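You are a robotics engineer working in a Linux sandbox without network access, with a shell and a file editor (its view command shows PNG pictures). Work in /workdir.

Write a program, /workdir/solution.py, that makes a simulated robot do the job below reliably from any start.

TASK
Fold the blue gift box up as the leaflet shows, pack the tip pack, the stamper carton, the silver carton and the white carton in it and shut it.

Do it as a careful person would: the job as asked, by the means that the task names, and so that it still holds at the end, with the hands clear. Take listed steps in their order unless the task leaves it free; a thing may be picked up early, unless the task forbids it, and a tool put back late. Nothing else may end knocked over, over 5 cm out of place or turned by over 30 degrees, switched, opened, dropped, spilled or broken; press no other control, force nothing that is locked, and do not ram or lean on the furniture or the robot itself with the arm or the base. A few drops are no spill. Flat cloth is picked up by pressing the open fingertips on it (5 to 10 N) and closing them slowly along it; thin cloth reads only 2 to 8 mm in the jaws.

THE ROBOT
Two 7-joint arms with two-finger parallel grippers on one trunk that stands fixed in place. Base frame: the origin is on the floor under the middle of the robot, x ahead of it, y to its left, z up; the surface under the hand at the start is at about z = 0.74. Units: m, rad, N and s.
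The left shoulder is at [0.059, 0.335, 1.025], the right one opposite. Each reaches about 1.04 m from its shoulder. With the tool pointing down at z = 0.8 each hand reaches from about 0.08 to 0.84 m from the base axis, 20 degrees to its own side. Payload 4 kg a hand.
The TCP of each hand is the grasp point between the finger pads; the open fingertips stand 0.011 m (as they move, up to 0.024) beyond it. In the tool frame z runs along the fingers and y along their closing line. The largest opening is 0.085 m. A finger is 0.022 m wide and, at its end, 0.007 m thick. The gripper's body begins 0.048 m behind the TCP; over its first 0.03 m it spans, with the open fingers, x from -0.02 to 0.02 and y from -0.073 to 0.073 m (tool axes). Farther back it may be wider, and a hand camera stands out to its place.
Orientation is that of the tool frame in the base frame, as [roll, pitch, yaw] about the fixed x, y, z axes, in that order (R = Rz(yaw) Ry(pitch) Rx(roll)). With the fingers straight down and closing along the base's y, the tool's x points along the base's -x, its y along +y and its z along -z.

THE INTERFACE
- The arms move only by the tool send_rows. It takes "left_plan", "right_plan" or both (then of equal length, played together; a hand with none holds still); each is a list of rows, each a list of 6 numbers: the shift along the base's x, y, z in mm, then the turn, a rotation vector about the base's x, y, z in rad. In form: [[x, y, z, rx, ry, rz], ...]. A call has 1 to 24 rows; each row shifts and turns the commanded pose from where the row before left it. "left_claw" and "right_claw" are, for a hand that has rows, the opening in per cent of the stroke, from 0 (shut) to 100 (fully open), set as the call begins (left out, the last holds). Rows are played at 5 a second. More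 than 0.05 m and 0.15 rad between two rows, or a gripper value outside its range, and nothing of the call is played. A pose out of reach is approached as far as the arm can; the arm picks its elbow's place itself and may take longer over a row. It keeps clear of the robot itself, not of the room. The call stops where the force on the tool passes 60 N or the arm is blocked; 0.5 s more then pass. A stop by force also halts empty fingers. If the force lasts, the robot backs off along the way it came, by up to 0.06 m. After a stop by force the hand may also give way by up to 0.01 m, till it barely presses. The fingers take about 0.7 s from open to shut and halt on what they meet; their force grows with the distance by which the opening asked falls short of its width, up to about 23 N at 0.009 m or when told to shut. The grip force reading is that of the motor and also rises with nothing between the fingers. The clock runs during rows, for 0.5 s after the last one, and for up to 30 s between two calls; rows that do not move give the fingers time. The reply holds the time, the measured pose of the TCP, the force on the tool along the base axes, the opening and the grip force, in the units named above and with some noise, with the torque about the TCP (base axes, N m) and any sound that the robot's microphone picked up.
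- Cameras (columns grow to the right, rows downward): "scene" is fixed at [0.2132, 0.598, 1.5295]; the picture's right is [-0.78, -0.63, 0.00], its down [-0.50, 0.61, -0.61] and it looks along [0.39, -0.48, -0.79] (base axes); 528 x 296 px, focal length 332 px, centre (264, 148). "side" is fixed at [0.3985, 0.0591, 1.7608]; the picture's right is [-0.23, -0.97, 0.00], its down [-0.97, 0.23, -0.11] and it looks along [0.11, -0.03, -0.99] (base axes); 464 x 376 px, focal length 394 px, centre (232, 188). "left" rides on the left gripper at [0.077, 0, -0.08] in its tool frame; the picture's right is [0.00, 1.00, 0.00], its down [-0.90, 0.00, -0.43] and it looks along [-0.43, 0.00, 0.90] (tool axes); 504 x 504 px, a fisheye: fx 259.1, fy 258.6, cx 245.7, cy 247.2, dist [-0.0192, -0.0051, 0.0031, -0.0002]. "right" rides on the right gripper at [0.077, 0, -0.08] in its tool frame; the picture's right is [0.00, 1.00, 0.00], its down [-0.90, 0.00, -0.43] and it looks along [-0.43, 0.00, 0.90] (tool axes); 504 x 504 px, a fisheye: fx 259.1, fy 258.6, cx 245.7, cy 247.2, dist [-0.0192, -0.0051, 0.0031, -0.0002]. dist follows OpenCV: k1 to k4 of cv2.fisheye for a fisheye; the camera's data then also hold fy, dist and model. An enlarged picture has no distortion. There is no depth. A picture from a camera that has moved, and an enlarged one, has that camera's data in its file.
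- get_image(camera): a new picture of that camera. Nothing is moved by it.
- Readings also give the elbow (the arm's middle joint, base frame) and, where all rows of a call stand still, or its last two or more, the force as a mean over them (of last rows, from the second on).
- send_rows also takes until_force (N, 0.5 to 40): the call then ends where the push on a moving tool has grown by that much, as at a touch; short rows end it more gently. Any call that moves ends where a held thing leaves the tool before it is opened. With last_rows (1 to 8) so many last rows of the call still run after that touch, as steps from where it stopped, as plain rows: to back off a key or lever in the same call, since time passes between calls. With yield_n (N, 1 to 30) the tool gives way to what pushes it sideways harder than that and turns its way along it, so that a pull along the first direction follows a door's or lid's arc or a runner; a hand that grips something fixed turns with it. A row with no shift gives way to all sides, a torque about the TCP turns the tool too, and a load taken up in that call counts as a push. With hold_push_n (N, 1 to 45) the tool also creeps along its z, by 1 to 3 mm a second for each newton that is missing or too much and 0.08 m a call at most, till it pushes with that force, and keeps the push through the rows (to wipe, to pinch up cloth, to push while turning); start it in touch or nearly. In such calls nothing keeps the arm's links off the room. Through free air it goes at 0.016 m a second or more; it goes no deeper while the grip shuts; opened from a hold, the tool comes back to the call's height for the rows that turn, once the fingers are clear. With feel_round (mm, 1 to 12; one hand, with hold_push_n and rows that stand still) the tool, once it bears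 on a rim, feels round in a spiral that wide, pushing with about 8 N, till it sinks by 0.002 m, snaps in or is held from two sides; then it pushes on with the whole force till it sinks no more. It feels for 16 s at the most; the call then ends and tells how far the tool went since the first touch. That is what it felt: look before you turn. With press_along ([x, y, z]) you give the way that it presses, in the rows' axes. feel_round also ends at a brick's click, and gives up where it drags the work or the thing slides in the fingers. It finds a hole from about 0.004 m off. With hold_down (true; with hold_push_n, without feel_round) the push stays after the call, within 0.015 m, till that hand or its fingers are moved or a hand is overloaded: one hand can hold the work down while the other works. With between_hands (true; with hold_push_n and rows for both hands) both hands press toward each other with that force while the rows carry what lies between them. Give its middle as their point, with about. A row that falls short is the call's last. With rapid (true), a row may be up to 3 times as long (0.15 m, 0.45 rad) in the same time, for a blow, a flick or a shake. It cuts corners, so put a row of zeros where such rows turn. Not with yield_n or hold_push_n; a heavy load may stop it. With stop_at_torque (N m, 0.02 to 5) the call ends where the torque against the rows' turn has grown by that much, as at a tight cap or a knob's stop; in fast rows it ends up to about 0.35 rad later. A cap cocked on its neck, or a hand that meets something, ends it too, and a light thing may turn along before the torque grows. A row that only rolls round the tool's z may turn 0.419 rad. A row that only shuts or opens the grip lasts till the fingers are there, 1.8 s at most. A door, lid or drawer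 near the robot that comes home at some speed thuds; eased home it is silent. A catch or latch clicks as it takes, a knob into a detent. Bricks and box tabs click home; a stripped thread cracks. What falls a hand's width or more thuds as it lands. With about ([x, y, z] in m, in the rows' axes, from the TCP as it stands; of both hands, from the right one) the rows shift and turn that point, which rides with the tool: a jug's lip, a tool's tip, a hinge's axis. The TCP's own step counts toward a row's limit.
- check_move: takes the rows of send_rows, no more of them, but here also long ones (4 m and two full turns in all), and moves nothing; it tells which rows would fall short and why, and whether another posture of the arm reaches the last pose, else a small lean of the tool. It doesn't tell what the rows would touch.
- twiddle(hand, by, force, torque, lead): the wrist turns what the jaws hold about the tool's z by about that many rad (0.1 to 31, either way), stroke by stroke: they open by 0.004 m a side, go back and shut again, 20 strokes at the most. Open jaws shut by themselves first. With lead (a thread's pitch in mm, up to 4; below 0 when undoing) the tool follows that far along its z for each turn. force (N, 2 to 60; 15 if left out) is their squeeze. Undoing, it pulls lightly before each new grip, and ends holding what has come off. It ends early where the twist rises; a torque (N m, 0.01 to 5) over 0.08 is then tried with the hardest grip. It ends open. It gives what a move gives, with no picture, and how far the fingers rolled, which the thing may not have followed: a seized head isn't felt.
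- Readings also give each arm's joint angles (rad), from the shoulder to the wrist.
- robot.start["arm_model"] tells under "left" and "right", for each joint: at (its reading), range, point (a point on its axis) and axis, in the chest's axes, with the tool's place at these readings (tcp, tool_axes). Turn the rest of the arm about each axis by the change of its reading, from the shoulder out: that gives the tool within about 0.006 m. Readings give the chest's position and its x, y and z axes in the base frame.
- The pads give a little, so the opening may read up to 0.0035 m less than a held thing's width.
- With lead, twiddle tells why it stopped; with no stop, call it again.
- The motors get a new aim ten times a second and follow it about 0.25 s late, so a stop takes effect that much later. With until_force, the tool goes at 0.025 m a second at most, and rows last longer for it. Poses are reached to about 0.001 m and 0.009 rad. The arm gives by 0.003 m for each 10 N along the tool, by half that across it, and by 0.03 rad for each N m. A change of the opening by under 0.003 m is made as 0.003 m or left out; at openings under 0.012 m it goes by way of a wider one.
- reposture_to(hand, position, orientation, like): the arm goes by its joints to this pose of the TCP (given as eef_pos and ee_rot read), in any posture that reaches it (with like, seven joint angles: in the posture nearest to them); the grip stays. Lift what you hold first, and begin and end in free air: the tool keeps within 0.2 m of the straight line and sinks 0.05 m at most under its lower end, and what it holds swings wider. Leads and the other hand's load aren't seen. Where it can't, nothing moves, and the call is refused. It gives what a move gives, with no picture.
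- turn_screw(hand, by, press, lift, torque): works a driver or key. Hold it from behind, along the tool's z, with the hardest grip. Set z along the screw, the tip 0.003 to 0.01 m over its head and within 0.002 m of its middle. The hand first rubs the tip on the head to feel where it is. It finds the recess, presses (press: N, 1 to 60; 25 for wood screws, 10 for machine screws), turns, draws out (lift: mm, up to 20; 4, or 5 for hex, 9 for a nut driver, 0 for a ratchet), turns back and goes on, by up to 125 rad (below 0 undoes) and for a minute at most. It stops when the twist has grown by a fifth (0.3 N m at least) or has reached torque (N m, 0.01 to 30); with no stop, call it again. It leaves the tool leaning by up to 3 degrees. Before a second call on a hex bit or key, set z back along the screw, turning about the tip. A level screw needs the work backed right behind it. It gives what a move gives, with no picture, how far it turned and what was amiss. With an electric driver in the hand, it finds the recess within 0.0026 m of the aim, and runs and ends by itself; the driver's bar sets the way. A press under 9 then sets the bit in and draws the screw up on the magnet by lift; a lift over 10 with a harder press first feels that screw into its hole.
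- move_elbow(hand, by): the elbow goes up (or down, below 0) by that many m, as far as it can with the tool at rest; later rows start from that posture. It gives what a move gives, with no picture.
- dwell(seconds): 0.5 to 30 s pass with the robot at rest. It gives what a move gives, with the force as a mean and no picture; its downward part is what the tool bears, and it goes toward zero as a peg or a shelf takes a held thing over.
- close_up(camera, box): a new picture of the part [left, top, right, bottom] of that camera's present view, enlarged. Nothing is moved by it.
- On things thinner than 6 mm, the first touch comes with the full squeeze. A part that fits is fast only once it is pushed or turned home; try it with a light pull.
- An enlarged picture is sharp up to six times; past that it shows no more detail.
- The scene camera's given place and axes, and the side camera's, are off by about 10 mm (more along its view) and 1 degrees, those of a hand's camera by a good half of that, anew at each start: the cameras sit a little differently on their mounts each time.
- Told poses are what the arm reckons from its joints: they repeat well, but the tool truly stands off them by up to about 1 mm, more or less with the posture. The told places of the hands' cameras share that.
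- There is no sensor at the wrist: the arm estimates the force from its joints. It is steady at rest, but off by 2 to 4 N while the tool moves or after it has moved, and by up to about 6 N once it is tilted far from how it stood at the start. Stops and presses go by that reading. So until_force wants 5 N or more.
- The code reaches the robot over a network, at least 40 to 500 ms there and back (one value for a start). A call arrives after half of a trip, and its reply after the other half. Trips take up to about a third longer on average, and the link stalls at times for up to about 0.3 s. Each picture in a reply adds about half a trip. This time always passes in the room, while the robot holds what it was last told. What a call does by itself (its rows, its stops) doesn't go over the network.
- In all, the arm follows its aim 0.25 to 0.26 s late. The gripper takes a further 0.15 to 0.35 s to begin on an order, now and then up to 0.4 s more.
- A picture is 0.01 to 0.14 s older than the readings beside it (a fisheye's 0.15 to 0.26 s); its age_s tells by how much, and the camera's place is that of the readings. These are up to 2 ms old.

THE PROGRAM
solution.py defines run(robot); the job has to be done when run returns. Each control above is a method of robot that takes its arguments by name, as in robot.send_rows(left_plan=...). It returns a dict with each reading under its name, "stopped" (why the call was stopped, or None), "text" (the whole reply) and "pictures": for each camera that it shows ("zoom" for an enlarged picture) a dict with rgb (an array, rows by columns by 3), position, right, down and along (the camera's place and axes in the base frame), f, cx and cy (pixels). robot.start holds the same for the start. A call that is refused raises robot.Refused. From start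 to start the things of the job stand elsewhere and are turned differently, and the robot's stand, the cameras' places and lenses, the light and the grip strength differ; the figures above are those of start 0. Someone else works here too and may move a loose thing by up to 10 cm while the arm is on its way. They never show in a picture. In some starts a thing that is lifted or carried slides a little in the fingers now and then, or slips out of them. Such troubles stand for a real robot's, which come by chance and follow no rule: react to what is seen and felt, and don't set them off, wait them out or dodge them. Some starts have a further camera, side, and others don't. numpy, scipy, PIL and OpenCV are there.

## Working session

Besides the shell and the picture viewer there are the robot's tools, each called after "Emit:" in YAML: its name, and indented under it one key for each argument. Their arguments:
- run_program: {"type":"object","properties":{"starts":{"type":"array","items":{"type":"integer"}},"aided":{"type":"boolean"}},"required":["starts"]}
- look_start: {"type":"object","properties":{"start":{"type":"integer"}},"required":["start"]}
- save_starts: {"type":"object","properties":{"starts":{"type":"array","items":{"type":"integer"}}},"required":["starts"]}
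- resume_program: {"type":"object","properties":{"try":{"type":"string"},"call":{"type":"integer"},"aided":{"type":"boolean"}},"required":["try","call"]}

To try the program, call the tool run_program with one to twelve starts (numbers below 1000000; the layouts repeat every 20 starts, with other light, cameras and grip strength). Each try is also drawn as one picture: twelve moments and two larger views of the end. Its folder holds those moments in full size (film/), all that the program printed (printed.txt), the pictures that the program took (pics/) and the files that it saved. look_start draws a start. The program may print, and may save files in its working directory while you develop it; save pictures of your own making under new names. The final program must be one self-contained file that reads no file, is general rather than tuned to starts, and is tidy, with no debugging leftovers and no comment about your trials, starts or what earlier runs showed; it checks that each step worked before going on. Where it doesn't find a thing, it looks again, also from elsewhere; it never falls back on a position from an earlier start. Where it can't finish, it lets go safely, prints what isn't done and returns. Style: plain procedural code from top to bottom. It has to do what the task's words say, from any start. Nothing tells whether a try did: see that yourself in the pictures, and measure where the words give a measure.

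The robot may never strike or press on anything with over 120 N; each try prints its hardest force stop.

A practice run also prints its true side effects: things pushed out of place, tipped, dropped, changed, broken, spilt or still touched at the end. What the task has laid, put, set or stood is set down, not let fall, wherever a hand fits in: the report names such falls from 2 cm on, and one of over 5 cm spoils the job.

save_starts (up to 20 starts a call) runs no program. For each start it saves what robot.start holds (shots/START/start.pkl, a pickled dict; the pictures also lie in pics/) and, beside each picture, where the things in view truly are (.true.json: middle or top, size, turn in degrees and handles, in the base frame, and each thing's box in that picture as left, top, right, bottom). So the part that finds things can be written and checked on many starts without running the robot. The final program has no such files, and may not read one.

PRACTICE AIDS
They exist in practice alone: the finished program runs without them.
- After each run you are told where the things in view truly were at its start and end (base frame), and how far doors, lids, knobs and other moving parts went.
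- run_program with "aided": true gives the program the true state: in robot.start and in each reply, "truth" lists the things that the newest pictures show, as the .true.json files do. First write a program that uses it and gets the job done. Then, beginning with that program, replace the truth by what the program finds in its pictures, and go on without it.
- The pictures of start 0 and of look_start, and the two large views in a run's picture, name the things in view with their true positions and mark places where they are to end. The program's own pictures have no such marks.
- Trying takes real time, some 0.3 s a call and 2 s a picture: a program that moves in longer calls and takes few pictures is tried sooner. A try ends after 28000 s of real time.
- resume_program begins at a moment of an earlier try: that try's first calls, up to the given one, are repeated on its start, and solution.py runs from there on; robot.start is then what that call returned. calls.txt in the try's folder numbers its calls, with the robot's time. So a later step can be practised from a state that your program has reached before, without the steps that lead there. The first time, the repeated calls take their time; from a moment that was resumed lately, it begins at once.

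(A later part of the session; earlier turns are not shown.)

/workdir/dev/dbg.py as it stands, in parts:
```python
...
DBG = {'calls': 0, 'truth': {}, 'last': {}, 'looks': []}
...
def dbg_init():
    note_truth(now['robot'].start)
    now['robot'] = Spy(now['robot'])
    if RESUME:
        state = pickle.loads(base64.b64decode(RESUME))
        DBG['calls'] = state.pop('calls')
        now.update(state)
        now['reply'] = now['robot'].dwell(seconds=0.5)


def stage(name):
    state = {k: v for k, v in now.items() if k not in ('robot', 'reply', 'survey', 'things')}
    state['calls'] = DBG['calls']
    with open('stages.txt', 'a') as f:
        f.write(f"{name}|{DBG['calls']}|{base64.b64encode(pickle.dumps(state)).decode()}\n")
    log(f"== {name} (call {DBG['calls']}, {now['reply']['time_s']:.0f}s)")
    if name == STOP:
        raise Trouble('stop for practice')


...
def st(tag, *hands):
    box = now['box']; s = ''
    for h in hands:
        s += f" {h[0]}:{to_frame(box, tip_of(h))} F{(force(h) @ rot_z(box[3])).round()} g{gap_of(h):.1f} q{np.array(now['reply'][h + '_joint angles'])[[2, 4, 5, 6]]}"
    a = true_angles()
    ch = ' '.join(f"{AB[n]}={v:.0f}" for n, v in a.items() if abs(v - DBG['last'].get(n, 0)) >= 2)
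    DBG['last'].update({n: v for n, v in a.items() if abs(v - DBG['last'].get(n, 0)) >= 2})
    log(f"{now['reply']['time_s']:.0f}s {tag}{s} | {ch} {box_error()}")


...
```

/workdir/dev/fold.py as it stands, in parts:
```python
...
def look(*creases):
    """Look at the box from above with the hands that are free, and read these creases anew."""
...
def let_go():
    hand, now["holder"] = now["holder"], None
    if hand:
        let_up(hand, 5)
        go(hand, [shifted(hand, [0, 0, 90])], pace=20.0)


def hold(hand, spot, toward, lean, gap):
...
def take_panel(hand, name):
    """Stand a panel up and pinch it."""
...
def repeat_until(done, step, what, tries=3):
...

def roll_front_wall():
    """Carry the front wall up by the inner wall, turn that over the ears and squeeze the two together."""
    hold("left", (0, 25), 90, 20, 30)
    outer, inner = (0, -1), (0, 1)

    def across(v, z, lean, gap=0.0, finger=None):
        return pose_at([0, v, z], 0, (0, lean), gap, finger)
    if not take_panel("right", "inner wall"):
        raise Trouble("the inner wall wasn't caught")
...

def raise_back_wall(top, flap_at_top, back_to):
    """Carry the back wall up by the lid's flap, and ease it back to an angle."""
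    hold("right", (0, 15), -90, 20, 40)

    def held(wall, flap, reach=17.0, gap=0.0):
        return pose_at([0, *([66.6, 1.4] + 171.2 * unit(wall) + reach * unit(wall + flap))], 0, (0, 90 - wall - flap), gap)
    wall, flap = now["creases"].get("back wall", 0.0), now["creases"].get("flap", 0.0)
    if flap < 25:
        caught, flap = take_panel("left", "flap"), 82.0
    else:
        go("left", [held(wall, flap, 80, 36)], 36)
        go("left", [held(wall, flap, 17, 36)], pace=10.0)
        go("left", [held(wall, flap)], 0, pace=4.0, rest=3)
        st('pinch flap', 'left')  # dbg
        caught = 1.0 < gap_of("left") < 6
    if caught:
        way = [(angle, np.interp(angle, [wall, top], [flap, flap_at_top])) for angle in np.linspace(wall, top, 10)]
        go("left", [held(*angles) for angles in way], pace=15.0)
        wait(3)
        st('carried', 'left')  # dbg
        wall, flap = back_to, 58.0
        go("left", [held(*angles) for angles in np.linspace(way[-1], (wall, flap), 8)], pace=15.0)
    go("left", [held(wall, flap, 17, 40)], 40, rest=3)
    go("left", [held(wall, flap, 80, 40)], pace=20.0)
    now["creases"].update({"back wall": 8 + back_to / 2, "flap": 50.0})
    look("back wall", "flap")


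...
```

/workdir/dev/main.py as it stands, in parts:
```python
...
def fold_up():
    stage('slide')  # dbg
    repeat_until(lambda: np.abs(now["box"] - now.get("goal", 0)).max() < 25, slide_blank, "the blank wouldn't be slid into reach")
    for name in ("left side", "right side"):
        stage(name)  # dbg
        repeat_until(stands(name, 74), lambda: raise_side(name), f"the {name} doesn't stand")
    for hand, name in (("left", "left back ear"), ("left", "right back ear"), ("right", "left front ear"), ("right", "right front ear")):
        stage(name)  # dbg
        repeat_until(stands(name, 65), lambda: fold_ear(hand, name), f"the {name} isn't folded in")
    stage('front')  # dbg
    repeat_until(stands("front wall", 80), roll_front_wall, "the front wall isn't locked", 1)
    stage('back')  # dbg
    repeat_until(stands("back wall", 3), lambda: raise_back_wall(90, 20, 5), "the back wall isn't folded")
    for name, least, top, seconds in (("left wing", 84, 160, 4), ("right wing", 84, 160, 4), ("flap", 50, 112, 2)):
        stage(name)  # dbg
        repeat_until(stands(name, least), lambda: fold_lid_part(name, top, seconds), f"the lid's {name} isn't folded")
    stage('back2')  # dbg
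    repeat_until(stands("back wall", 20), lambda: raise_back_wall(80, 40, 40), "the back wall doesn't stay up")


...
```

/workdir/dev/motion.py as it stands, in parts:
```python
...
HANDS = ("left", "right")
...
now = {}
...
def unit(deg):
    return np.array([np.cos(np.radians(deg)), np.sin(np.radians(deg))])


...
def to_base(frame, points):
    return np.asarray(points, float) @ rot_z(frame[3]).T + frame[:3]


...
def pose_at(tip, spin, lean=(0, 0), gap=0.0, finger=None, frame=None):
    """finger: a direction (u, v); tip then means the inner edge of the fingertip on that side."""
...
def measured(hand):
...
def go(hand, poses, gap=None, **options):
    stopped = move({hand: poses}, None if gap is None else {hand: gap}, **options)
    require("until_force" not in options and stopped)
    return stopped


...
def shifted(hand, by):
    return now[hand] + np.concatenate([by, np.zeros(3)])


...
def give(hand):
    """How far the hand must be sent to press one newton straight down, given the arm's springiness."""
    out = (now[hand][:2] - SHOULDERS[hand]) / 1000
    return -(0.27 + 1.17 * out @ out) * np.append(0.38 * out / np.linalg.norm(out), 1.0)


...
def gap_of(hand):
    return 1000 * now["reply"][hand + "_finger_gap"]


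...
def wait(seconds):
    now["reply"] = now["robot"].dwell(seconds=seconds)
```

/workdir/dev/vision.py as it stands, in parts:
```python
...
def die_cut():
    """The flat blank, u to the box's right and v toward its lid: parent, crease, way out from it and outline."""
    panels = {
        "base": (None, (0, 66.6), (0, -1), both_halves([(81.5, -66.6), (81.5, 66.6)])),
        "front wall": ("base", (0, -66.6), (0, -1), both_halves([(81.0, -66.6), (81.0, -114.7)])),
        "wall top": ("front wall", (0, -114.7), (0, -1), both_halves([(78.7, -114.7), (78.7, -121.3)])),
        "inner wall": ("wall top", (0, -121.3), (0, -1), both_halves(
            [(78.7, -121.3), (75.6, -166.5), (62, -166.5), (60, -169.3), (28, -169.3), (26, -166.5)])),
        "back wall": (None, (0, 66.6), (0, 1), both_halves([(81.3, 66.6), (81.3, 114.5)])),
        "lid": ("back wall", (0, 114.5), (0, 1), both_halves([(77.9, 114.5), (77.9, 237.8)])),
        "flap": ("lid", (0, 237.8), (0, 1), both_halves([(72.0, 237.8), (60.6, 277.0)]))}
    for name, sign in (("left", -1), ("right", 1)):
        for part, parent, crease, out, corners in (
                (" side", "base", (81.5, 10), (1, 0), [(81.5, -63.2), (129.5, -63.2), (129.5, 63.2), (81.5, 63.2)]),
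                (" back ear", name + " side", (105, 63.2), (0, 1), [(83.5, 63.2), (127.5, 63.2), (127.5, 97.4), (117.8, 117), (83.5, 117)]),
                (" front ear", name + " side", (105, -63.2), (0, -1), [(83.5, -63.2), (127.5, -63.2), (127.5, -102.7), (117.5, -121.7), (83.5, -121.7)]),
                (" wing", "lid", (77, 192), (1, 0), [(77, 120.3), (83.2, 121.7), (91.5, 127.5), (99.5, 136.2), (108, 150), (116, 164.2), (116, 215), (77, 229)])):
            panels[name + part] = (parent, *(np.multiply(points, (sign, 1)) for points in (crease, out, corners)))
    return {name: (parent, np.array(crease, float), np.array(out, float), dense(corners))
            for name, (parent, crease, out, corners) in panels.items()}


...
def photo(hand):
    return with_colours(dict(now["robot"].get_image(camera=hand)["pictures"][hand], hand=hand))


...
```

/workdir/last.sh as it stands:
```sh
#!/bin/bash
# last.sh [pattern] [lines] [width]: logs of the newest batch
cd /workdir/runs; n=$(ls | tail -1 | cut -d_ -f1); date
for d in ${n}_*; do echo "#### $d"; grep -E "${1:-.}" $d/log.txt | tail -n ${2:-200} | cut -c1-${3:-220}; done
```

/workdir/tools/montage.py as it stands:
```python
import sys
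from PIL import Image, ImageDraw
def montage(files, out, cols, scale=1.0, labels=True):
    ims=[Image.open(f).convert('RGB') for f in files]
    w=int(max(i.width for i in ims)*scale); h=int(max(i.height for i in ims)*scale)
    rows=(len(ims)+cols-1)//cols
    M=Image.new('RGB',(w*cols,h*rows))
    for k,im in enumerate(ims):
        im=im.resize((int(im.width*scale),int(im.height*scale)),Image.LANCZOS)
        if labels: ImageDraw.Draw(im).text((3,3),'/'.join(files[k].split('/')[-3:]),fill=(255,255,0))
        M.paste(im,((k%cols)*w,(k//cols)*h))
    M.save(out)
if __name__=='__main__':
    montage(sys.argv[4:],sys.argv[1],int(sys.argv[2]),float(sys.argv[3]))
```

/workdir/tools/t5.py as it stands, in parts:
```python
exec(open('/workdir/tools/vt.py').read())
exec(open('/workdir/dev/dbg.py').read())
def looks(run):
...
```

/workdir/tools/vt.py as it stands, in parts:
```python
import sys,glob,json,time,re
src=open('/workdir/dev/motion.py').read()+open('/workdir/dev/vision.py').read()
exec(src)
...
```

```bash
cd /workdir; ./last.sh 'pinch|slid|ear|carried|over|reopen|squeeze|ridge|rdown|latched|home|>>|Not|==|FW=' 200 190
```

```text
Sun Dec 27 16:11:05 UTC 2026
#### 051_start14
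== slide (call 14, 23s)
59s pinch left side l:[-80.8   9.6  18.1] F[ 3.  0. -1.] g3.1 q[ 0.  -0.2  0.3 -0.7] | LS=86 box[ 2.7 -1.1] 0.2 t0
69s slid l:[-82.9  10.   19.5] F[ 1.  2. -0.] g2.7 q[ 0.3 -0.5  0.4 -1.3] |  box[ 0.2 -1. ] 0.0 t1
== left side (call 40, 75s)
100s over left side l:[-10.5  10.3  24.6] F[-4.  2. 10.] g86.0 q[ 0.4 -0.4  0.6 -1.3] | LS=144 lfe=-22 lbe=-22 box[ 0.5 -1. ] 0.3 t0
== right side (call 58, 104s)
142s over right side l:[11.9 10.7 22.1] F[ 4.  0. 11.] g86.0 q[ 0.4 -0.4  0.8 -1.3] | RS=142 rfe=-16 rbe=-16 box[-3.1 -1.5] 1.2 t0
== left back ear (call 85, 147s)
160s ear left back ear l:[-56.7  43.1  20.5] F[1. 3. 2.] g0.0 q[-0.  -0.4  0.6  0.4] | LS=78 lbe=144 box[-0.3 -1.2] 0.2 t0
== right back ear (call 93, 166s)
178s ear right back ear l:[56.2 42.5 19.9] F[0. 3. 0.] g0.0 q[ 0.3 -0.6  0.8 -1. ] | RS=75 rbe=144 box[ 0.1 -0.9] 0.3 t0
== left front ear (call 101, 182s)
214s ear left front ear r:[-55.5 -42.   19.4] F[1. 1. 1.] g0.0 q[-0.1 -0.2  0.7 -2.4] | lfe=144 box[ 0.3 -0.1] 0.3 t0
== right front ear (call 124, 218s)
231s ear right front ear r:[ 56.3 -43.2  18.8] F[-1.  1.  1.] g0.0 q[ 0.  -0.2  0.7 -2.3] | rfe=142 box[ 0.6 -0.3] 0.3 t0
== front (call 132, 235s)
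253s pinch inner wall r:[   0.9 -121.7   19.5] F[2. 4. 2.] g2.7 q[-0.3  0.2  0.7 -1. ] | FW=4 WT=8 IW=69 box[0.5 0.7] 0.4 t0
261s carried r:[  0.2 -64.3  72.8] F[-1. -1. -9.] g2.7 q[-0.2  0.2  1.4 -1.1] | lfe=89 rfe=89 FW=88 WT=-1 IW=10 box[0.5 0.7] 0.4 t2
266s over r:[ -0.6 -25.7  63.4] F[-2.  2.  7.] g24.5 q[-0.3  0.2  0.9 -1. ] | lfe=92 rfe=93 WT=10 IW=74 box[0.5 0.7] 0.4 t0
270s reopen r:[  0.7 -53.9  60.3] F[0. 2. 3.] g36.0 q[-0.2  0.2  1.3 -1.1] | LS=79 lfe=89 rfe=89 IW=82 box[0.5 0.7] 0.4 t0
272s squeeze 36 r:[  0.5 -53.9  45.5] F[2. 3. 6.] g36.4 q[-0.2  0.2  1.1 -1.1] | LS=81 RS=81 IW=100 box[0.5 0.7] 0.4 t0
274s squeeze 32 r:[  0.6 -53.9  38.9] F[2. 5. 8.] g33.3 q[-0.2  0.2  1.1 -1.1] | WT=14 IW=109 box[0.5 0.7] 0.4 t0
276s squeeze 24 r:[  0.5 -53.9  35.6] F[ 2.  8. 12.] g27.2 q[-0.2  0.2  1.  -1.1] | LS=84 RS=84 FW=90 WT=16 IW=116 box[0.5 0.7] 0.4 t0
278s squeeze 16 r:[  0.7 -56.1  34.3] F[ 1.  8. 15.] g22.8 q[-0.2  0.2  1.  -1.1] | WT=20 IW=119 box[0.5 0.7] 0.4 t0
280s squeeze 0 r:[  0.5 -57.9  33.2] F[-0.  7. 12.] g18.4 q[-0.2  0.2  1.  -1.1] | LS=86 RS=86 WT=25 IW=124 box[0.5 0.7] 0.4 t0
296s ridge l:[-47.7 -62.9  53. ] F[-8.  4. 37.] g0.0 q[ 0.3 -0.6  0.5 -1.2] r:[ 45.3 -63.3  21.4] F[ 2.  0. -1.] g9.2 q[-0.3  0.1  1.5 -0.9] | LS=88 RS=88 WT=60 IW=119 box[14.8 -0.2] 0.4 t1
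298s rdown l:[-47.5 -62.7  52.9] F[-8.  5. 37.] g0.0 q[ 0.3 -0.6  0.5 -1.2] r:[ 45.5 -63.1  21.3] F[-1. -4. 14.] g9.2 q[-0.3  0.1  1.5 -0.9] |  box[14.8 -0.2] 0.4 t0
306s latched r:[ 45.5 -63.2  82.6] F[ 1.  0. -0.] g59.8 q[-0.2  0.2  1.2 -1. ] | LS=83 RS=81 lfe=83 rfe=82 FW=52 WT=34 IW=73 box[15.2  3.9] 0.4 t0
316s home r:[  0.6 -56.1  50. ] F[-3. -2. 29.] g0.0 q[-0.2  0.2  1.1 -1.1] | LS=90 RS=90 lfe=92 rfe=92 FW=54 WT=36 IW=87 box[15.2  3.9] 0.4 t0
322s   look [511.2 175.7  -8.5] [180, 213] box[ 0.9 -0.6] 0.5 t0 LS=85/83 RS=80/81 lfe=90/83 rfe=90/82 lbe=87/82 rbe=81/82 FW=51/52 WT=90/34 IW=90/74
Not done: the front wall isn't locked
#### 051_start8
== slide (call 13, 15s)
50s pinch left side l:[-79.8   9.6  17.8] F[ 3. -2.  0.] g2.9 q[ 0.  -0.2  0.3 -0.4] | LS=86 box[ 2.6 -0.1] 0.3 t0
61s slid l:[-83.    9.2  19.8] F[-2. -1.  0.] g2.9 q[ 0.4 -0.5  0.4 -1.3] |  box[0. 0.] 0.0 t1
== left side (call 39, 67s)
93s over left side l:[-10.9  10.3  24.7] F[-5. -2. 10.] g86.1 q[ 0.4 -0.5  0.6 -1.3] | LS=145 lfe=-23 lbe=-22 box[ 0.3 -1.6] -0.2 t0
== right side (call 57, 97s)
134s over right side l:[12.   9.7 21.8] F[ 3.  1. 11.] g86.1 q[ 0.5 -0.5  0.8 -1.3] | RS=145 rfe=-24 rbe=-24 box[-0.3 -1.4] 1.0 t0
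== left back ear (call 84, 139s)
153s ear left back ear l:[-55.4  42.9  20.1] F[ 0. -0. -0.] g0.0 q[ 0.  -0.4  0.7  0.4] | LS=78 lbe=145 box[ 1.  -0.8] 0.3 t0
== right back ear (call 92, 158s)
170s ear right back ear l:[56.5 43.4 20.5] F[-1.  0.  0.] g0.0 q[ 0.3 -0.7  0.8 -1. ] | RS=78 rbe=142 box[ 0.9 -0.6] 0.3 t0
== left front ear (call 100, 174s)
207s ear left front ear r:[-55.4 -42.6  19.9] F[-0. -1. -1.] g0.0 q[-0.1 -0.2  0.6 -2.4] | lfe=144 box[0.3 0.5] 0.1 t0
== right front ear (call 123, 211s)
224s ear right front ear r:[ 57.5 -42.9  20.6] F[-2. -1. -1.] g0.0 q[ 0.  -0.2  0.7 -2.3] | RS=75 rfe=144 box[0.1 0.3] 0.1 t0
== front (call 131, 228s)
246s pinch inner wall r:[  -0.2 -122.3   18.7] F[ 0.  2. -3.] g2.9 q[-0.3  0.2  0.7 -1. ] | FW=5 WT=6 IW=71 box[0.  1.1] 0.2 t0
254s carried r:[ -0.6 -63.   72.9] F[  0.  -3. -12.] g2.9 q[-0.2  0.2  1.4 -1.1] | lfe=89 rfe=89 FW=89 WT=-2 IW=10 BW=2 box[0.  1.1] 0.2 t2
258s over r:[ -0.2 -26.1  63.6] F[-2. -1.  4.] g24.4 q[-0.3  0.2  0.9 -1.1] | lfe=94 rfe=97 FW=91 WT=7 IW=71 box[0.  1.1] 0.2 t0
263s reopen r:[  1.  -53.1  60.3] F[ 0. -1.  1.] g35.9 q[-0.2  0.2  1.3 -1.1] | RS=78 lfe=89 rfe=89 FW=87 WT=9 IW=83 box[0.  1.1] 0.2 t0
265s squeeze 36 r:[  0.5 -53.1  45.5] F[1. 0. 4.] g36.4 q[-0.2  0.2  1.1 -1.1] | LS=81 RS=81 FW=89 IW=101 box[0.  1.1] 0.2 t0
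267s squeeze 32 r:[  0.7 -53.2  38.3] F[-2.  1.  8.] g32.8 q[-0.2  0.2  1.  -1.1] | WT=13 IW=110 box[0.  1.1] 0.2 t0
268s squeeze 24 r:[  0.7 -53.7  35.7] F[-1.  4. 12.] g27.6 q[-0.2  0.2  1.  -1.1] | LS=84 RS=84 WT=15 IW=115 box[0.  1.1] 0.2 t0
270s squeeze 16 r:[  0.8 -56.6  34.3] F[-1.  3. 13.] g21.6 q[-0.2  0.2  1.  -1.1] | WT=22 IW=119 box[0.  1.1] 0.2 t0
271s squeeze 0 r:[  0.8 -58.3  32.9] F[-1.  3. 11.] g17.9 q[-0.2  0.2  1.  -1.1] | LS=86 RS=86 WT=28 IW=122 box[0.  1.1] 0.2 t0
290s ridge l:[-47.7 -62.8  53.9] F[-9.  2. 38.] g0.0 q[ 0.3 -0.7  0.5 -1.2] r:[ 44.2 -61.   21.4] F[ 2. -1. -2.] g9.1 q[-0.3  0.1  1.5 -0.9] | LS=88 RS=88 WT=60 IW=120 BW=-0 box[5.8 3. ] 0.2
292s rdown l:[-47.5 -62.7  53.8] F[-9.  2. 38.] g0.0 q[ 0.3 -0.7  0.5 -1.2] r:[ 44.4 -60.9  21.3] F[-1. -5. 13.] g9.1 q[-0.3  0.1  1.5 -0.9] |  box[5.8 3. ] 0.2 t1
300s latched r:[ 44.2 -60.9  81.5] F[ 0. -1. -4.] g60.1 q[-0.2  0.2  1.2 -1. ] | LS=83 RS=83 lfe=83 rfe=84 FW=52 WT=34 IW=73 box[5.2 6.9] 0.2 t0
310s home r:[ -0.7 -53.8  49.8] F[-4. -5. 27.] g0.0 q[-0.2  0.2  1.1 -1.1] | LS=90 RS=90 lfe=98 rfe=98 WT=36 IW=87 box[5.2 6.9] 0.2 t0
316s   look [502.7 171.7  -9. ] [171, 217] box[ 1.4 -0.5] 0.0 t0 LS=84/83 RS=82/83 lfe=89/83 rfe=90/84 lbe=90/83 rbe=84/81 FW=50/51 WT=89/34 IW=89/73
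Not done: the front wall isn't locked
```

```bash
cd /workdir; python3 - <<'E'
s=open('dev/vision.py').read()
s=s.replace('"inner wall": ("wall top", (0, -121.3)','"inner wall": ("wall top", (44, -121.3)')
open('dev/vision.py','w').write(s)
s=open('dev/fold.py').read()
a=s.index('def roll_front_wall'); b=s.index('def raise_back_wall')
s=s[:a]+'''def at_front(v, z, lean=(0, 0), gap=0.0, finger=-1):
    """The right hand's pose over the front wall, by the inner edge of its outer finger (or its inner one, +1)."""
    return pose_at([44, v, z], 0, lean, gap, (0, finger))


def roll_inner_wall():
    """Carry the front wall up by the inner wall, turn that over the ears, and end with a finger on either side."""
    if not take_panel("right", "inner wall"):
        return False
    go("right", [at_front(*([-66.6, 1.4] + 54.7 * unit(180 - wall) + 18 * unit(100 - wall / 5)), (0, wall / 5 - 10))
                 for wall in np.linspace(0, 92, 13)], pace=6.0)
    wait(4)
    st('carried', 'right')  # dbg
    over = [at_front(*([-64, 55] + 25 * unit(180 - angle) + 1.5 * unit(270 - angle)), (0, 5 - (angle - 100) * 0.19), 24) for angle in range(100, 181, 10)]
    go("right", over[:1], 24, pace=4.0, rest=2)
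    go("right", over, pace=5.0)
    st('over', 'right')  # dbg
    go("right", [at_front(-39, 56.5, (0, -10))], 0, pace=4.0, rest=2)
    go("right", [at_front(-37, 56.5, (0, 6))], pace=4.0)
    go("right", [at_front(-36, 56.5, (0, 6), 36, 1)], 36, pace=5.0, rest=2)
    st('reopen', 'right')  # dbg
    return True


def straddle_front_wall():
    """Take a rolled front wall that has sprung open between the fingers again."""
    def pushing(wall, gap=60.0):
        return at_front(*([-66.6, 1.4] + 38 * unit(180 - wall) + 1.5 * unit(270 - wall)), (0, -20), gap)
    first = now["creases"]["front wall"] - 15
    go("right", [pushing(first) + [0, 0, 70, 0, 0, 0]], 60)
    go("right", [pushing(wall) for wall in np.linspace(first, 90, 8)], pace=8.0)
    st('upright', 'right')  # dbg
    go("right", [pushing(90, 38)], 38, pace=4.0, rest=1)
    st('straddle', 'right')  # dbg
    return True


def lock_front_wall():
    """Squeeze the inner wall against the front wall, and press it down till its tabs are in their slots."""
    hold("left", (0, 25), 90, 20, 30)
    if not (straddle_front_wall if now["creases"].get("inner wall", 0.0) > 60 and now["creases"].get("front wall", 0.0) > 25 else roll_inner_wall)():
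        go("right", [shifted("right", [0, 0, 70])], 40, pace=15.0)
        return look("inner wall")
    for gap, v, z in ((36, -73, 42), (30, -73, 32), (20, -72, 26), (0, -69, 25)):
        go("right", [at_front(v, z, (0, 0), max(gap, 9))], gap, pace=3.0, rest=2)
        st(f'squeeze {gap}', 'right')  # dbg
    wait(3)
    st('waited', 'right')  # dbg
    go("right", [at_front(-68, 24, (12, 0), 9)], 15, turn_pace=4.0, rest=1)
    st('eased', 'right')  # dbg
    go("right", [now["right"]], 0, rest=5)
    st('shut', 'right')  # dbg
    let_go()
    ridge = [pose_at([-48, -62, z], 90, (-5, 10)) for z in (72, 35)]
    go("left", [pose_at([-48, 0, 90], 90, (-5, 20)), ridge[0]], 0, pace=20.0)
    go("left", [ridge[1]], pace=3.0, rest=2)
    st('ridge', 'left', 'right')  # dbg
    for _ in range(4):
        go("right", [shifted("right", 7 * give("right"))], pace=3.0, rest=2)
        st('rdown', 'left', 'right')  # dbg
    go("right", [now["right"]], 40, rest=4)
    st('open', 'left', 'right')  # dbg
    wait(3)
    go("left", [ridge[0]], pace=6.0)
    st('up', 'left', 'right')  # dbg
    go("left", [pose_at([0, 80, 120], 90, (0, 10))])
    go("right", [shifted("right", [0, 0, 80])], pace=15.0)
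    now["creases"].update(dict.fromkeys([name for name in now["creases"] if "back ear" not in name] + ["front wall", "wall top", "inner wall"], 90.0))
    look("front wall")


'''+s[b:]
open('dev/fold.py','w').write(s)
s=open('dev/main.py').read()
s=s.replace('roll_front_wall, "the front wall isn\'t locked", 1)','lock_front_wall, "the front wall isn\'t locked", 2)')
s=s.replace('''    repeat_until(lambda: np.abs(now["box"] - now.get("goal", 0)).max() < 25, slide_blank''','''    repeat_until(lambda: np.abs(now["box"] - now.get("goal", 0)).max() < 25, slide_blank''')
open('dev/main.py','w').write(s)
s=open('dev/dbg.py').read()
s=s.replace('''g{gap_of(h):.1f} q{np.array(now['reply'][h + '_joint angles'])[[2, 4, 5, 6]]}"''','''g{gap_of(h):.1f}"''')
s=s.replace('''        now.update(state)
''','''        now.update(state)
        DBG['skip'] = state['stage']
''').replace('''    state['calls'] = DBG['calls']
''','''    state['calls'] = DBG['calls']; state['stage'] = name
''').replace("state['stage']\n        now['reply']","state.get('stage')\n        now['reply']")
open('dev/dbg.py','w').write(s)
E
./mk.py stop='left wing' resume=051_start8:front
```

```text
resume 051_start8 call 131
864 lines
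```

Emit:
resume_program:
  try: "051_start8"
  call: 131
  aided: true

```text
start 8: the program ran to its end; ended at 399 s after 84 calls; force stops 0; side effects: gift box is still touched; picture: runs/052_start8/film.png
truly, at the start (base frame, m): blue gift box middle [0.369, 0.127, 0.741], turned -73.0 degrees; tip pack middle [0.58, -0.152, 0.756], turned 90.0 degrees; blue gift box inside top [0.371, 0.127, 0.743], turned -73.0 degrees; stamper carton middle [0.507, -0.155, 0.76], turned 93.0 degrees; silver carton middle [0.439, -0.158, 0.759], turned 91.0 degrees; white carton middle [0.375, -0.161, 0.759], turned 92.0 degrees; blue gift box lid middle [0.538, 0.177, 0.741], turned to -0.0 degrees (shut 90.0, open 0.0); blue gift box right lid wing middle [0.568, 0.087, 0.741], turned to 0.0 degrees (shut 90.0, open 0.0); blue gift box back wall middle [0.456, 0.153, 0.741], turned to -0.0 degrees (shut 90.0, open 0.0); blue gift box right back ear middle [0.486, 0.052, 0.741], turned to 0.0 degrees (shut 90.0, open 0.0); blue gift box lid flap middle [0.616, 0.201, 0.741], turned to -0.0 degrees (shut 90.0, open 0.0); blue gift box left lid wing middle [0.514, 0.269, 0.741], turned to 0.0 degrees (shut 90.0, open 0.0); blue gift box left back ear middle [0.425, 0.254, 0.741], turned to 0.0 degrees (shut 90.0, open 0.0); cream parts board middle [0.475, -0.157, 0.744], turned 93.0 degrees; blue gift box right side middle [0.4, 0.026, 0.741], turned to -0.0 degrees (shut 90.0, open 0.0); blue gift box left side middle [0.339, 0.228, 0.741], turned to -0.0 degrees (shut 90.0, open 0.0)
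truly, at the end (base frame, m): blue gift box middle [0.499, 0.167, 0.741], turned -9.0 degrees; tip pack middle [0.58, -0.152, 0.756], turned 90.0 degrees; blue gift box inside top [0.5, 0.169, 0.743], turned -9.0 degrees; stamper carton middle [0.507, -0.155, 0.76], turned 93.0 degrees; silver carton middle [0.439, -0.158, 0.759], turned 91.0 degrees; white carton middle [0.375, -0.161, 0.759], turned 92.0 degrees; blue gift box inner wall middle [0.491, 0.108, 0.766], turned to 88.2 degrees (shut 90.0, open 0.0); blue gift box front wall middle [0.49, 0.101, 0.766], turned to 89.4 degrees (shut 90.0, open 0.0); blue gift box wall top middle [0.49, 0.104, 0.789], turned to 90.9 degrees (shut 90.0, open 0.0); blue gift box left back ear middle [0.455, 0.241, 0.766], turned to 83.5 degrees (shut 90.0, open 0.0); blue gift box left side middle [0.419, 0.179, 0.766], turned to 89.3 degrees (shut 90.0, open 0.0); blue gift box right back ear middle [0.564, 0.225, 0.766], turned to 81.6 degrees (shut 90.0, open 0.0); blue gift box back wall middle [0.513, 0.256, 0.747], turned to 14.7 degrees (shut 90.0, open 0.0); blue gift box right side middle [0.58, 0.155, 0.766], turned to 89.3 degrees (shut 90.0, open 0.0); blue gift box left front ear middle [0.438, 0.112, 0.766], turned to 89.6 degrees (shut 90.0, open 0.0); blue gift box right front ear middle [0.542, 0.096, 0.766], turned to 89.6 degrees (shut 90.0, open 0.0)
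truly, parts that move: blue gift box lid turns from 90 (shut) to 0 (open) degrees: -0 at the start, -1.9 to 0.1 on the way, -1.9 at the end; blue gift box right lid wing turns from 90 (shut) to 0 (open) degrees: 0 at the start, 0 to 0.5 on the way, 0.5 at the end; blue gift box back wall turns from 90 (shut) to 0 (open) degrees: -0 at the start, -0.9 to 84.7 on the way, 14.7 at the end; blue gift box right back ear turns from 90 (shut) to 0 (open) degrees: 0 at the start, -23.9 to 143.1 on the way, 81.6 at the end; blue gift box lid flap turns from 90 (shut) to 0 (open) degrees: -0 at the start, -0 to 81.6 on the way, 44.8 at the end; blue gift box left lid wing turns from 90 (shut) to 0 (open) degrees: 0 at the start, 0 to 0 on the way, 0 at the end; blue gift box left back ear turns from 90 (shut) to 0 (open) degrees: 0 at the start, -22.5 to 145.2 on the way, 83.5 at the end; blue gift box right side turns from 90 (shut) to 0 (open) degrees: -0 at the start, -0 to 145 on the way, 89.3 at the end
Not done: stop for practice
```

```bash
cd /workdir; ./last.sh . 200 200
```

```text
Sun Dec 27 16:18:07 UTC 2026
#### 052_start8
== slide (call 132, 230s)
== left side (call 132, 230s)
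== right side (call 132, 230s)
== left back ear (call 132, 230s)
== right back ear (call 132, 230s)
== left front ear (call 132, 230s)
== right front ear (call 132, 230s)
== front (call 132, 230s)
238s edge inner wall -0.4 r:[  44.2 -153.     2.4] F[ -2. -16.   6.] g34.1 | LS=78 RS=75 lfe=83 rfe=84 lbe=83 rbe=82 box[0.2 0.1] 0.2 t0
246s pinch inner wall r:[  44.8 -122.8   23.9] F[-1.  1.  5.] g33.3 | WT=2 IW=90 box[0.  1.1] 0.2 t0
251s   look [498.2 168.7  -8.7] [45, 211] box[-0.2  0.2] -0.3 t0 LS=80/78 RS=75/75 lfe=83/83 rfe=87/84 lbe=90/83 rbe=83/82 IW=57/55
264s pinch inner wall r:[  44.  -123.3   19.7] F[-3.  2. -1.] g2.9 | FW=4 WT=4 IW=74 box[-0.2  0.2] -0.3 t0
273s carried r:[ 44.  -64.3  73.4] F[ -1.  -3. -10.] g2.9 | lfe=89 rfe=89 FW=89 WT=-2 IW=10 box[-0.2  0.2] -0.3 t1
277s over r:[ 44.  -26.2  63.8] F[-1. -2.  5.] g24.4 | rfe=96 WT=7 IW=75 box[0.8 0.4] -0.3 t0
281s reopen r:[ 44.1 -53.9  59.6] F[-0. -1.  0.] g35.9 | RS=78 rfe=89 FW=86 IW=86 box[0.8 0.4] -0.3 t0
284s squeeze 36 r:[ 43.8 -52.3  48.3] F[ 0. -0.  3.] g35.9 | LS=81 RS=81 rfe=91 FW=89 WT=9 IW=97 box[0.8 0.4] -0.3 t0
285s squeeze 30 r:[ 43.7 -54.2  40.1] F[0. 1. 9.] g30.7 | WT=13 IW=108 box[0.8 0.4] -0.3 t0
287s squeeze 20 r:[ 44. -56.  39.] F[-1.  4. 12.] g24.7 | LS=83 RS=83 IW=115 box[0.8 0.4] -0.3 t0
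288s squeeze 0 r:[ 44.2 -58.1  38.4] F[-1.  5. 14.] g20.3 | WT=17 IW=119 box[0.8 0.4] -0.3 t0
292s waited r:[ 44.1 -60.6  38.1] F[-3.  1. 15.] g14.0 | LS=86 RS=86 WT=26 IW=126 box[0.8 0.4] -0.3 t0
293s eased r:[ 44.1 -59.   29. ] F[-1.  5.  5.] g18.5 | WT=29 box[0.8 0.4] -0.3 t0
296s shut r:[ 44.1 -63.3  27. ] F[ 1. -1.  2.] g9.1 | WT=56 IW=123 box[0.8 0.4] -0.3 t0
307s ridge l:[-48.  -64.   53.4] F[-9.  2. 42.] g0.0 r:[ 44.1 -63.7  26.7] F[ 2. -2. -3.] g9.1 | WT=60 IW=120 box[0.8 0.4] -0.3 t1
308s rdown l:[-47.9 -64.1  53.4] F[-9.  2. 42.] g0.0 r:[ 44.3 -63.7  26.7] F[ 2. -2.  4.] g9.1 |  box[0.8 0.4] -0.3 t1
310s rdown l:[-47.8 -64.3  53.3] F[-9.  2. 42.] g0.0 r:[ 44.5 -64.1  26.6] F[ 3. -3. 11.] g9.1 |  box[0.8 0.4] -0.3 t1
311s rdown l:[-47.7 -64.4  53. ] F[-8.  2. 40.] g0.0 r:[ 44.6 -64.3  26.2] F[ 3. -1. 17.] g9.1 | WT=65 IW=115 box[ 0.9 -0.6] -0.3 t1
   >> heard: click, click
313s rdown l:[-47.3 -64.   51.4] F[-8.  2. 39.] g0.0 r:[ 44.6 -64.2  24.2] F[ 3.  1. 21.] g9.6 | LS=89 RS=89 WT=83 IW=98 box[ 0.9 -0.6] -0.3 t1
316s open l:[-47.3 -63.3  50. ] F[-7.  3. 36.] g0.0 r:[ 45.3 -64.4  26.3] F[-1. -1. -1.] g40.3 | WT=95 IW=86 box[ 0.9 -0.6] -0.3 t1
321s up l:[-48.6 -63.1  70.2] F[ 1.  0. -1.] g0.0 r:[ 45.7 -64.4  26. ] F[-1. -1. -1.] g40.3 |  box[ 0.9 -0.6] -0.3 t0
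330s   look [499.1 168.7  -8.6] [192, 242] box[ 0.  -0.7] -0.4 t0 LS=90/90 RS=90/90 lfe=90/90 rfe=90/90 lbe=91/83 rbe=86/82 FW=89/89 WT=90/94 IW=90/86
== back (call 180, 330s)
338s press 6.5 r:[ 0.1 15.4  6.5] F[-1.  1.  0.] g40.0 |  box[ 0.  -0.7] -0.4 t0
342s   look [499.4 169.1  -8.6] [155, 96] box[-0.2 -1.1] -0.4 t0 LS=90/90 RS=90/90 lfe=90/90 rfe=90/90 lbe=91/83 rbe=85/82 FW=88/89 WT=90/94 IW=90/86
351s edge flap -0.3 l:[  0.7 258.9   3.1] F[ 2. 13. -0.] g33.3 |  box[-0.2 -1.1] 0.6 t0
357s pinch flap l:[ -0.1 239.9  17.9] F[-1. -0. -0.] g0.0 | FLAP=14 box[-0.1 -2.1] 0.6 t0
364s   look [499.3 167.7  -8.5] [184, 93] box[-0.2 -0.8] 0.5 t0 LS=90/90 RS=90/90 lfe=90/90 rfe=90/90 lbe=92/83 rbe=86/81 FW=87/89 WT=90/94 IW=90/86 BW=1/0 FLAP=10/14
374s edge flap -0.0 l:[  0.5 258.    3. ] F[-2.  9.  1.] g32.8 | FLAP=11 box[-0.2 -0.8] 0.5 t0
380s pinch flap l:[  0.3 238.6  18. ] F[ 1. -2.  0.] g2.9 | FLAP=82 box[-0.2 -0.8] 0.5 t0
388s carried l:[ -0.   61.4 187.7] F[ 1.  0. -4.] g3.1 | lbe=89 rbe=89 WT=91 IW=88 BW=85 FLAP=18 box[-0.2 -0.8] 0.5 t0
399s   look [499.5 168.1  -8.5] [155, 56] box[-0.3 -1.2] -0.5 t0 LS=90/89 RS=90/89 lfe=90/90 rfe=90/90 lbe=92/84 rbe=87/82 FW=87/89 WT=89/91 IW=90/88 BW=15/15 FLAP=28/45
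== left wing (call 215, 399s)
Not done: stop for practice
```

```bash
cd /workdir; sed -n '132,146p' runs/052_start8/calls.txt; ls runs/052_start8/pics | grep png | head -4; python3 tools/montage.py view/m.png 4 0.9 runs/052_start8/film/*.png | head -3
```

```text
132 230.0 s dwell
133 233.2 s send_rows
134 234.2 s send_rows
135 236.0 s send_rows
136 237.8 s send_rows
137 240.7 s send_rows
138 244.0 s send_rows
139 245.8 s send_rows
140 247.4 s send_rows
141 250.9 s send_rows
142 251.0 s get_image
143 251.2 s get_image
144 256.5 s send_rows
145 258.1 s send_rows
146 259.7 s send_rows
160_right.png
173_left.png
174_right.png
215_left.png
```

```bash
cd /workdir; cat > dev/x1.py <<'E'


def run(robot):
    now.update(robot=robot, reply=robot.start, holder=None, creases={}, mounts=dict.fromkeys(HANDS, np.zeros(6)))
    dbg_init()
    now.update({hand: measured(hand) for hand in HANDS})
    photo('right'); wait(0.5)
    st('a', 'right')
    zoom('scene', [44, -121, 30], 60)
    print(now['reply']['text'])


def zoom(cam, p, half):
    pic = now['robot'].get_image(camera=cam)['pictures'][cam]
    d = to_base(now['box'], p) / 1000 - pic['position']; z = d @ pic['along']
    x = pic['cx'] + pic['f'] * (d @ pic['right']) / z; y = pic['cy'] + pic['f'] * (d @ pic['down']) / z; k = pic['f'] * half / 1000 / z
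    h, w = pic['rgb'].shape[:2]
    now['robot'].close_up(camera=cam, box=[int(max(0, x - k * w / h)), int(max(0, y - k)), int(min(w, x + k * w / h)), int(min(h, y + k))])
E
./mk.py resume=051_start8:front extra=x1
```

```text
resume 051_start8 call 131
882 lines
```

Emit:
resume_program:
  try: "052_start8"
  call: 139
  aided: true

```text
start 8: the program ran to its end; ended at 249 s after 5 calls; force stops 0; side effects: gift box is still touched; gift box inner is still touched; picture: runs/053_start8/film.png
truly, at the start (base frame, m): blue gift box middle [0.369, 0.127, 0.741], turned -73.0 degrees; tip pack middle [0.58, -0.152, 0.756], turned 90.0 degrees; blue gift box inside top [0.371, 0.127, 0.743], turned -73.0 degrees; stamper carton middle [0.507, -0.155, 0.76], turned 93.0 degrees; silver carton middle [0.439, -0.158, 0.759], turned 91.0 degrees; white carton middle [0.375, -0.161, 0.759], turned 92.0 degrees; blue gift box lid middle [0.538, 0.177, 0.741], turned to -0.0 degrees (shut 90.0, open 0.0); blue gift box right lid wing middle [0.568, 0.087, 0.741], turned to 0.0 degrees (shut 90.0, open 0.0); blue gift box back wall middle [0.456, 0.153, 0.741], turned to -0.0 degrees (shut 90.0, open 0.0); blue gift box right back ear middle [0.486, 0.052, 0.741], turned to 0.0 degrees (shut 90.0, open 0.0); blue gift box lid flap middle [0.616, 0.201, 0.741], turned to -0.0 degrees (shut 90.0, open 0.0); blue gift box left lid wing middle [0.514, 0.269, 0.741], turned to 0.0 degrees (shut 90.0, open 0.0); blue gift box left back ear middle [0.425, 0.254, 0.741], turned to 0.0 degrees (shut 90.0, open 0.0); cream parts board middle [0.475, -0.157, 0.744], turned 93.0 degrees; blue gift box right side middle [0.4, 0.026, 0.741], turned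 to -0.0 degrees (shut 90.0, open 0.0); blue gift box left side middle [0.339, 0.228, 0.741], turned to -0.0 degrees (shut 90.0, open 0.0)
truly, at the end (base frame, m): blue gift box middle [0.498, 0.169, 0.741], turned -9.0 degrees; tip pack middle [0.58, -0.152, 0.756], turned 90.0 degrees; blue gift box inside top [0.499, 0.171, 0.743], turned -9.0 degrees; stamper carton middle [0.507, -0.155, 0.76], turned 93.0 degrees; silver carton middle [0.439, -0.158, 0.759], turned 91.0 degrees; white carton middle [0.375, -0.161, 0.759], turned 92.0 degrees; blue gift box inner wall middle [0.48, 0.05, 0.765], turned to 90.8 degrees (shut 90.0, open 0.0); blue gift box back wall middle [0.512, 0.259, 0.741], turned to 0.2 degrees (shut 90.0, open 0.0); blue gift box wall top middle [0.48, 0.052, 0.742], turned to 1.8 degrees (shut 90.0, open 0.0); blue gift box right front ear middle [0.547, 0.094, 0.772], turned to 83.8 degrees (shut 90.0, open 0.0); blue gift box left back ear middle [0.449, 0.244, 0.77], turned to 83.4 degrees (shut 90.0, open 0.0); blue gift box right back ear middle [0.57, 0.226, 0.771], turned to 81.5 degrees (shut 90.0, open 0.0); blue gift box front wall middle [0.485, 0.079, 0.741], turned to -0.2 degrees (shut 90.0, open 0.0); blue gift box left side middle [0.413, 0.182, 0.765], turned to 78.1 degrees (shut 90.0, open 0.0); blue gift box right side middle [0.585, 0.156, 0.765], turned to 74.9 degrees (shut 90.0, open 0.0); blue gift box left front ear middle [0.431, 0.112, 0.771], turned to 82.8 degrees (shut 90.0, open 0.0)
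truly, parts that move: blue gift box lid turns from 90 (shut) to 0 (open) degrees: -0 at the start, -0 to -0 on the way, -0 at the end; blue gift box right lid wing turns from 90 (shut) to 0 (open) degrees: 0 at the start, 0 to 0 on the way, 0 at the end; blue gift box back wall turns from 90 (shut) to 0 (open) degrees: -0 at the start, -0 to 0.2 on the way, 0.2 at the end; blue gift box right back ear turns from 90 (shut) to 0 (open) degrees: 0 at the start, 0 to 81.6 on the way, 81.5 at the end; blue gift box lid flap turns from 90 (shut) to 0 (open) degrees: -0 at the start, -0 to -0 on the way, -0 at the end; blue gift box left lid wing turns from 90 (shut) to 0 (open) degrees: 0 at the start, 0 to 0 on the way, 0 at the end; blue gift box left back ear turns from 90 (shut) to 0 (open) degrees: 0 at the start, 0 to 83.4 on the way, 83.4 at the end; blue gift box right side turns from 90 (shut) to 0 (open) degrees: -0 at the start, -0 to 74.9 on the way, 74.9 at the end
time_s: 248.3
left_eef_pos: [0.5012, 0.2018, 0.7678]
left_ee_rot: [3.12, 0.352, 1.41]
left_wrist_force: [0.8, 1.0, 37.0]
left_mean force: [0.72, 1.0, 36.93]
left_still pressing with: 35
left_wrist_torque: [-0.09, 0.31, 0.08]
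left_finger_gap: 0.032
left_grasp_force: 8.6
left_joint angles: [0.192, 0.773, 0.222, 1.843, -0.801, 0.742, -0.787]
left_elbow: [0.3499, 0.279, 1.325]
right_eef_pos: [0.5216, 0.0365, 0.7881]
right_ee_rot: [-2.995, 0.0, -0.159]
right_wrist_force: [-0.9, -0.4, 6.5]
right_mean force: [-1.01, -0.33, 6.29]
right_wrist_torque: [-0.06, -0.16, -0.12]
right_finger_gap: 0.0317
right_grasp_force: 23.7
right_joint angles: [0.454, 0.888, -0.293, 1.41, 0.178, 0.766, -0.911]
right_elbow: [0.355, -0.1929, 1.2921]
chest position: [-0.0006, -0.0003, 1.0249]
chest axes: [[1.0, 0.0, 0.0008], [0.0, 1.0, 0.0003], [-0.0008, -0.0003, 1.0]]
```

```bash
cd /workdir; ./last.sh . 200 200; d=$(ls -d runs/* | tail -1); python3 tools/montage.py view/m.png 2 1.3 $(ls $d/pics/*.png | grep -E 'right|zoom' | tail -2)
```

```text
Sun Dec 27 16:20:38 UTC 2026
#### 053_start8
248s a r:[  44.4 -122.6   25. ] F[-1. -1.  6.] g31.7 | LS=78 RS=75 lfe=83 rfe=84 lbe=83 rbe=82 IW=91 box[0.  1.1] 0.2 t0
```

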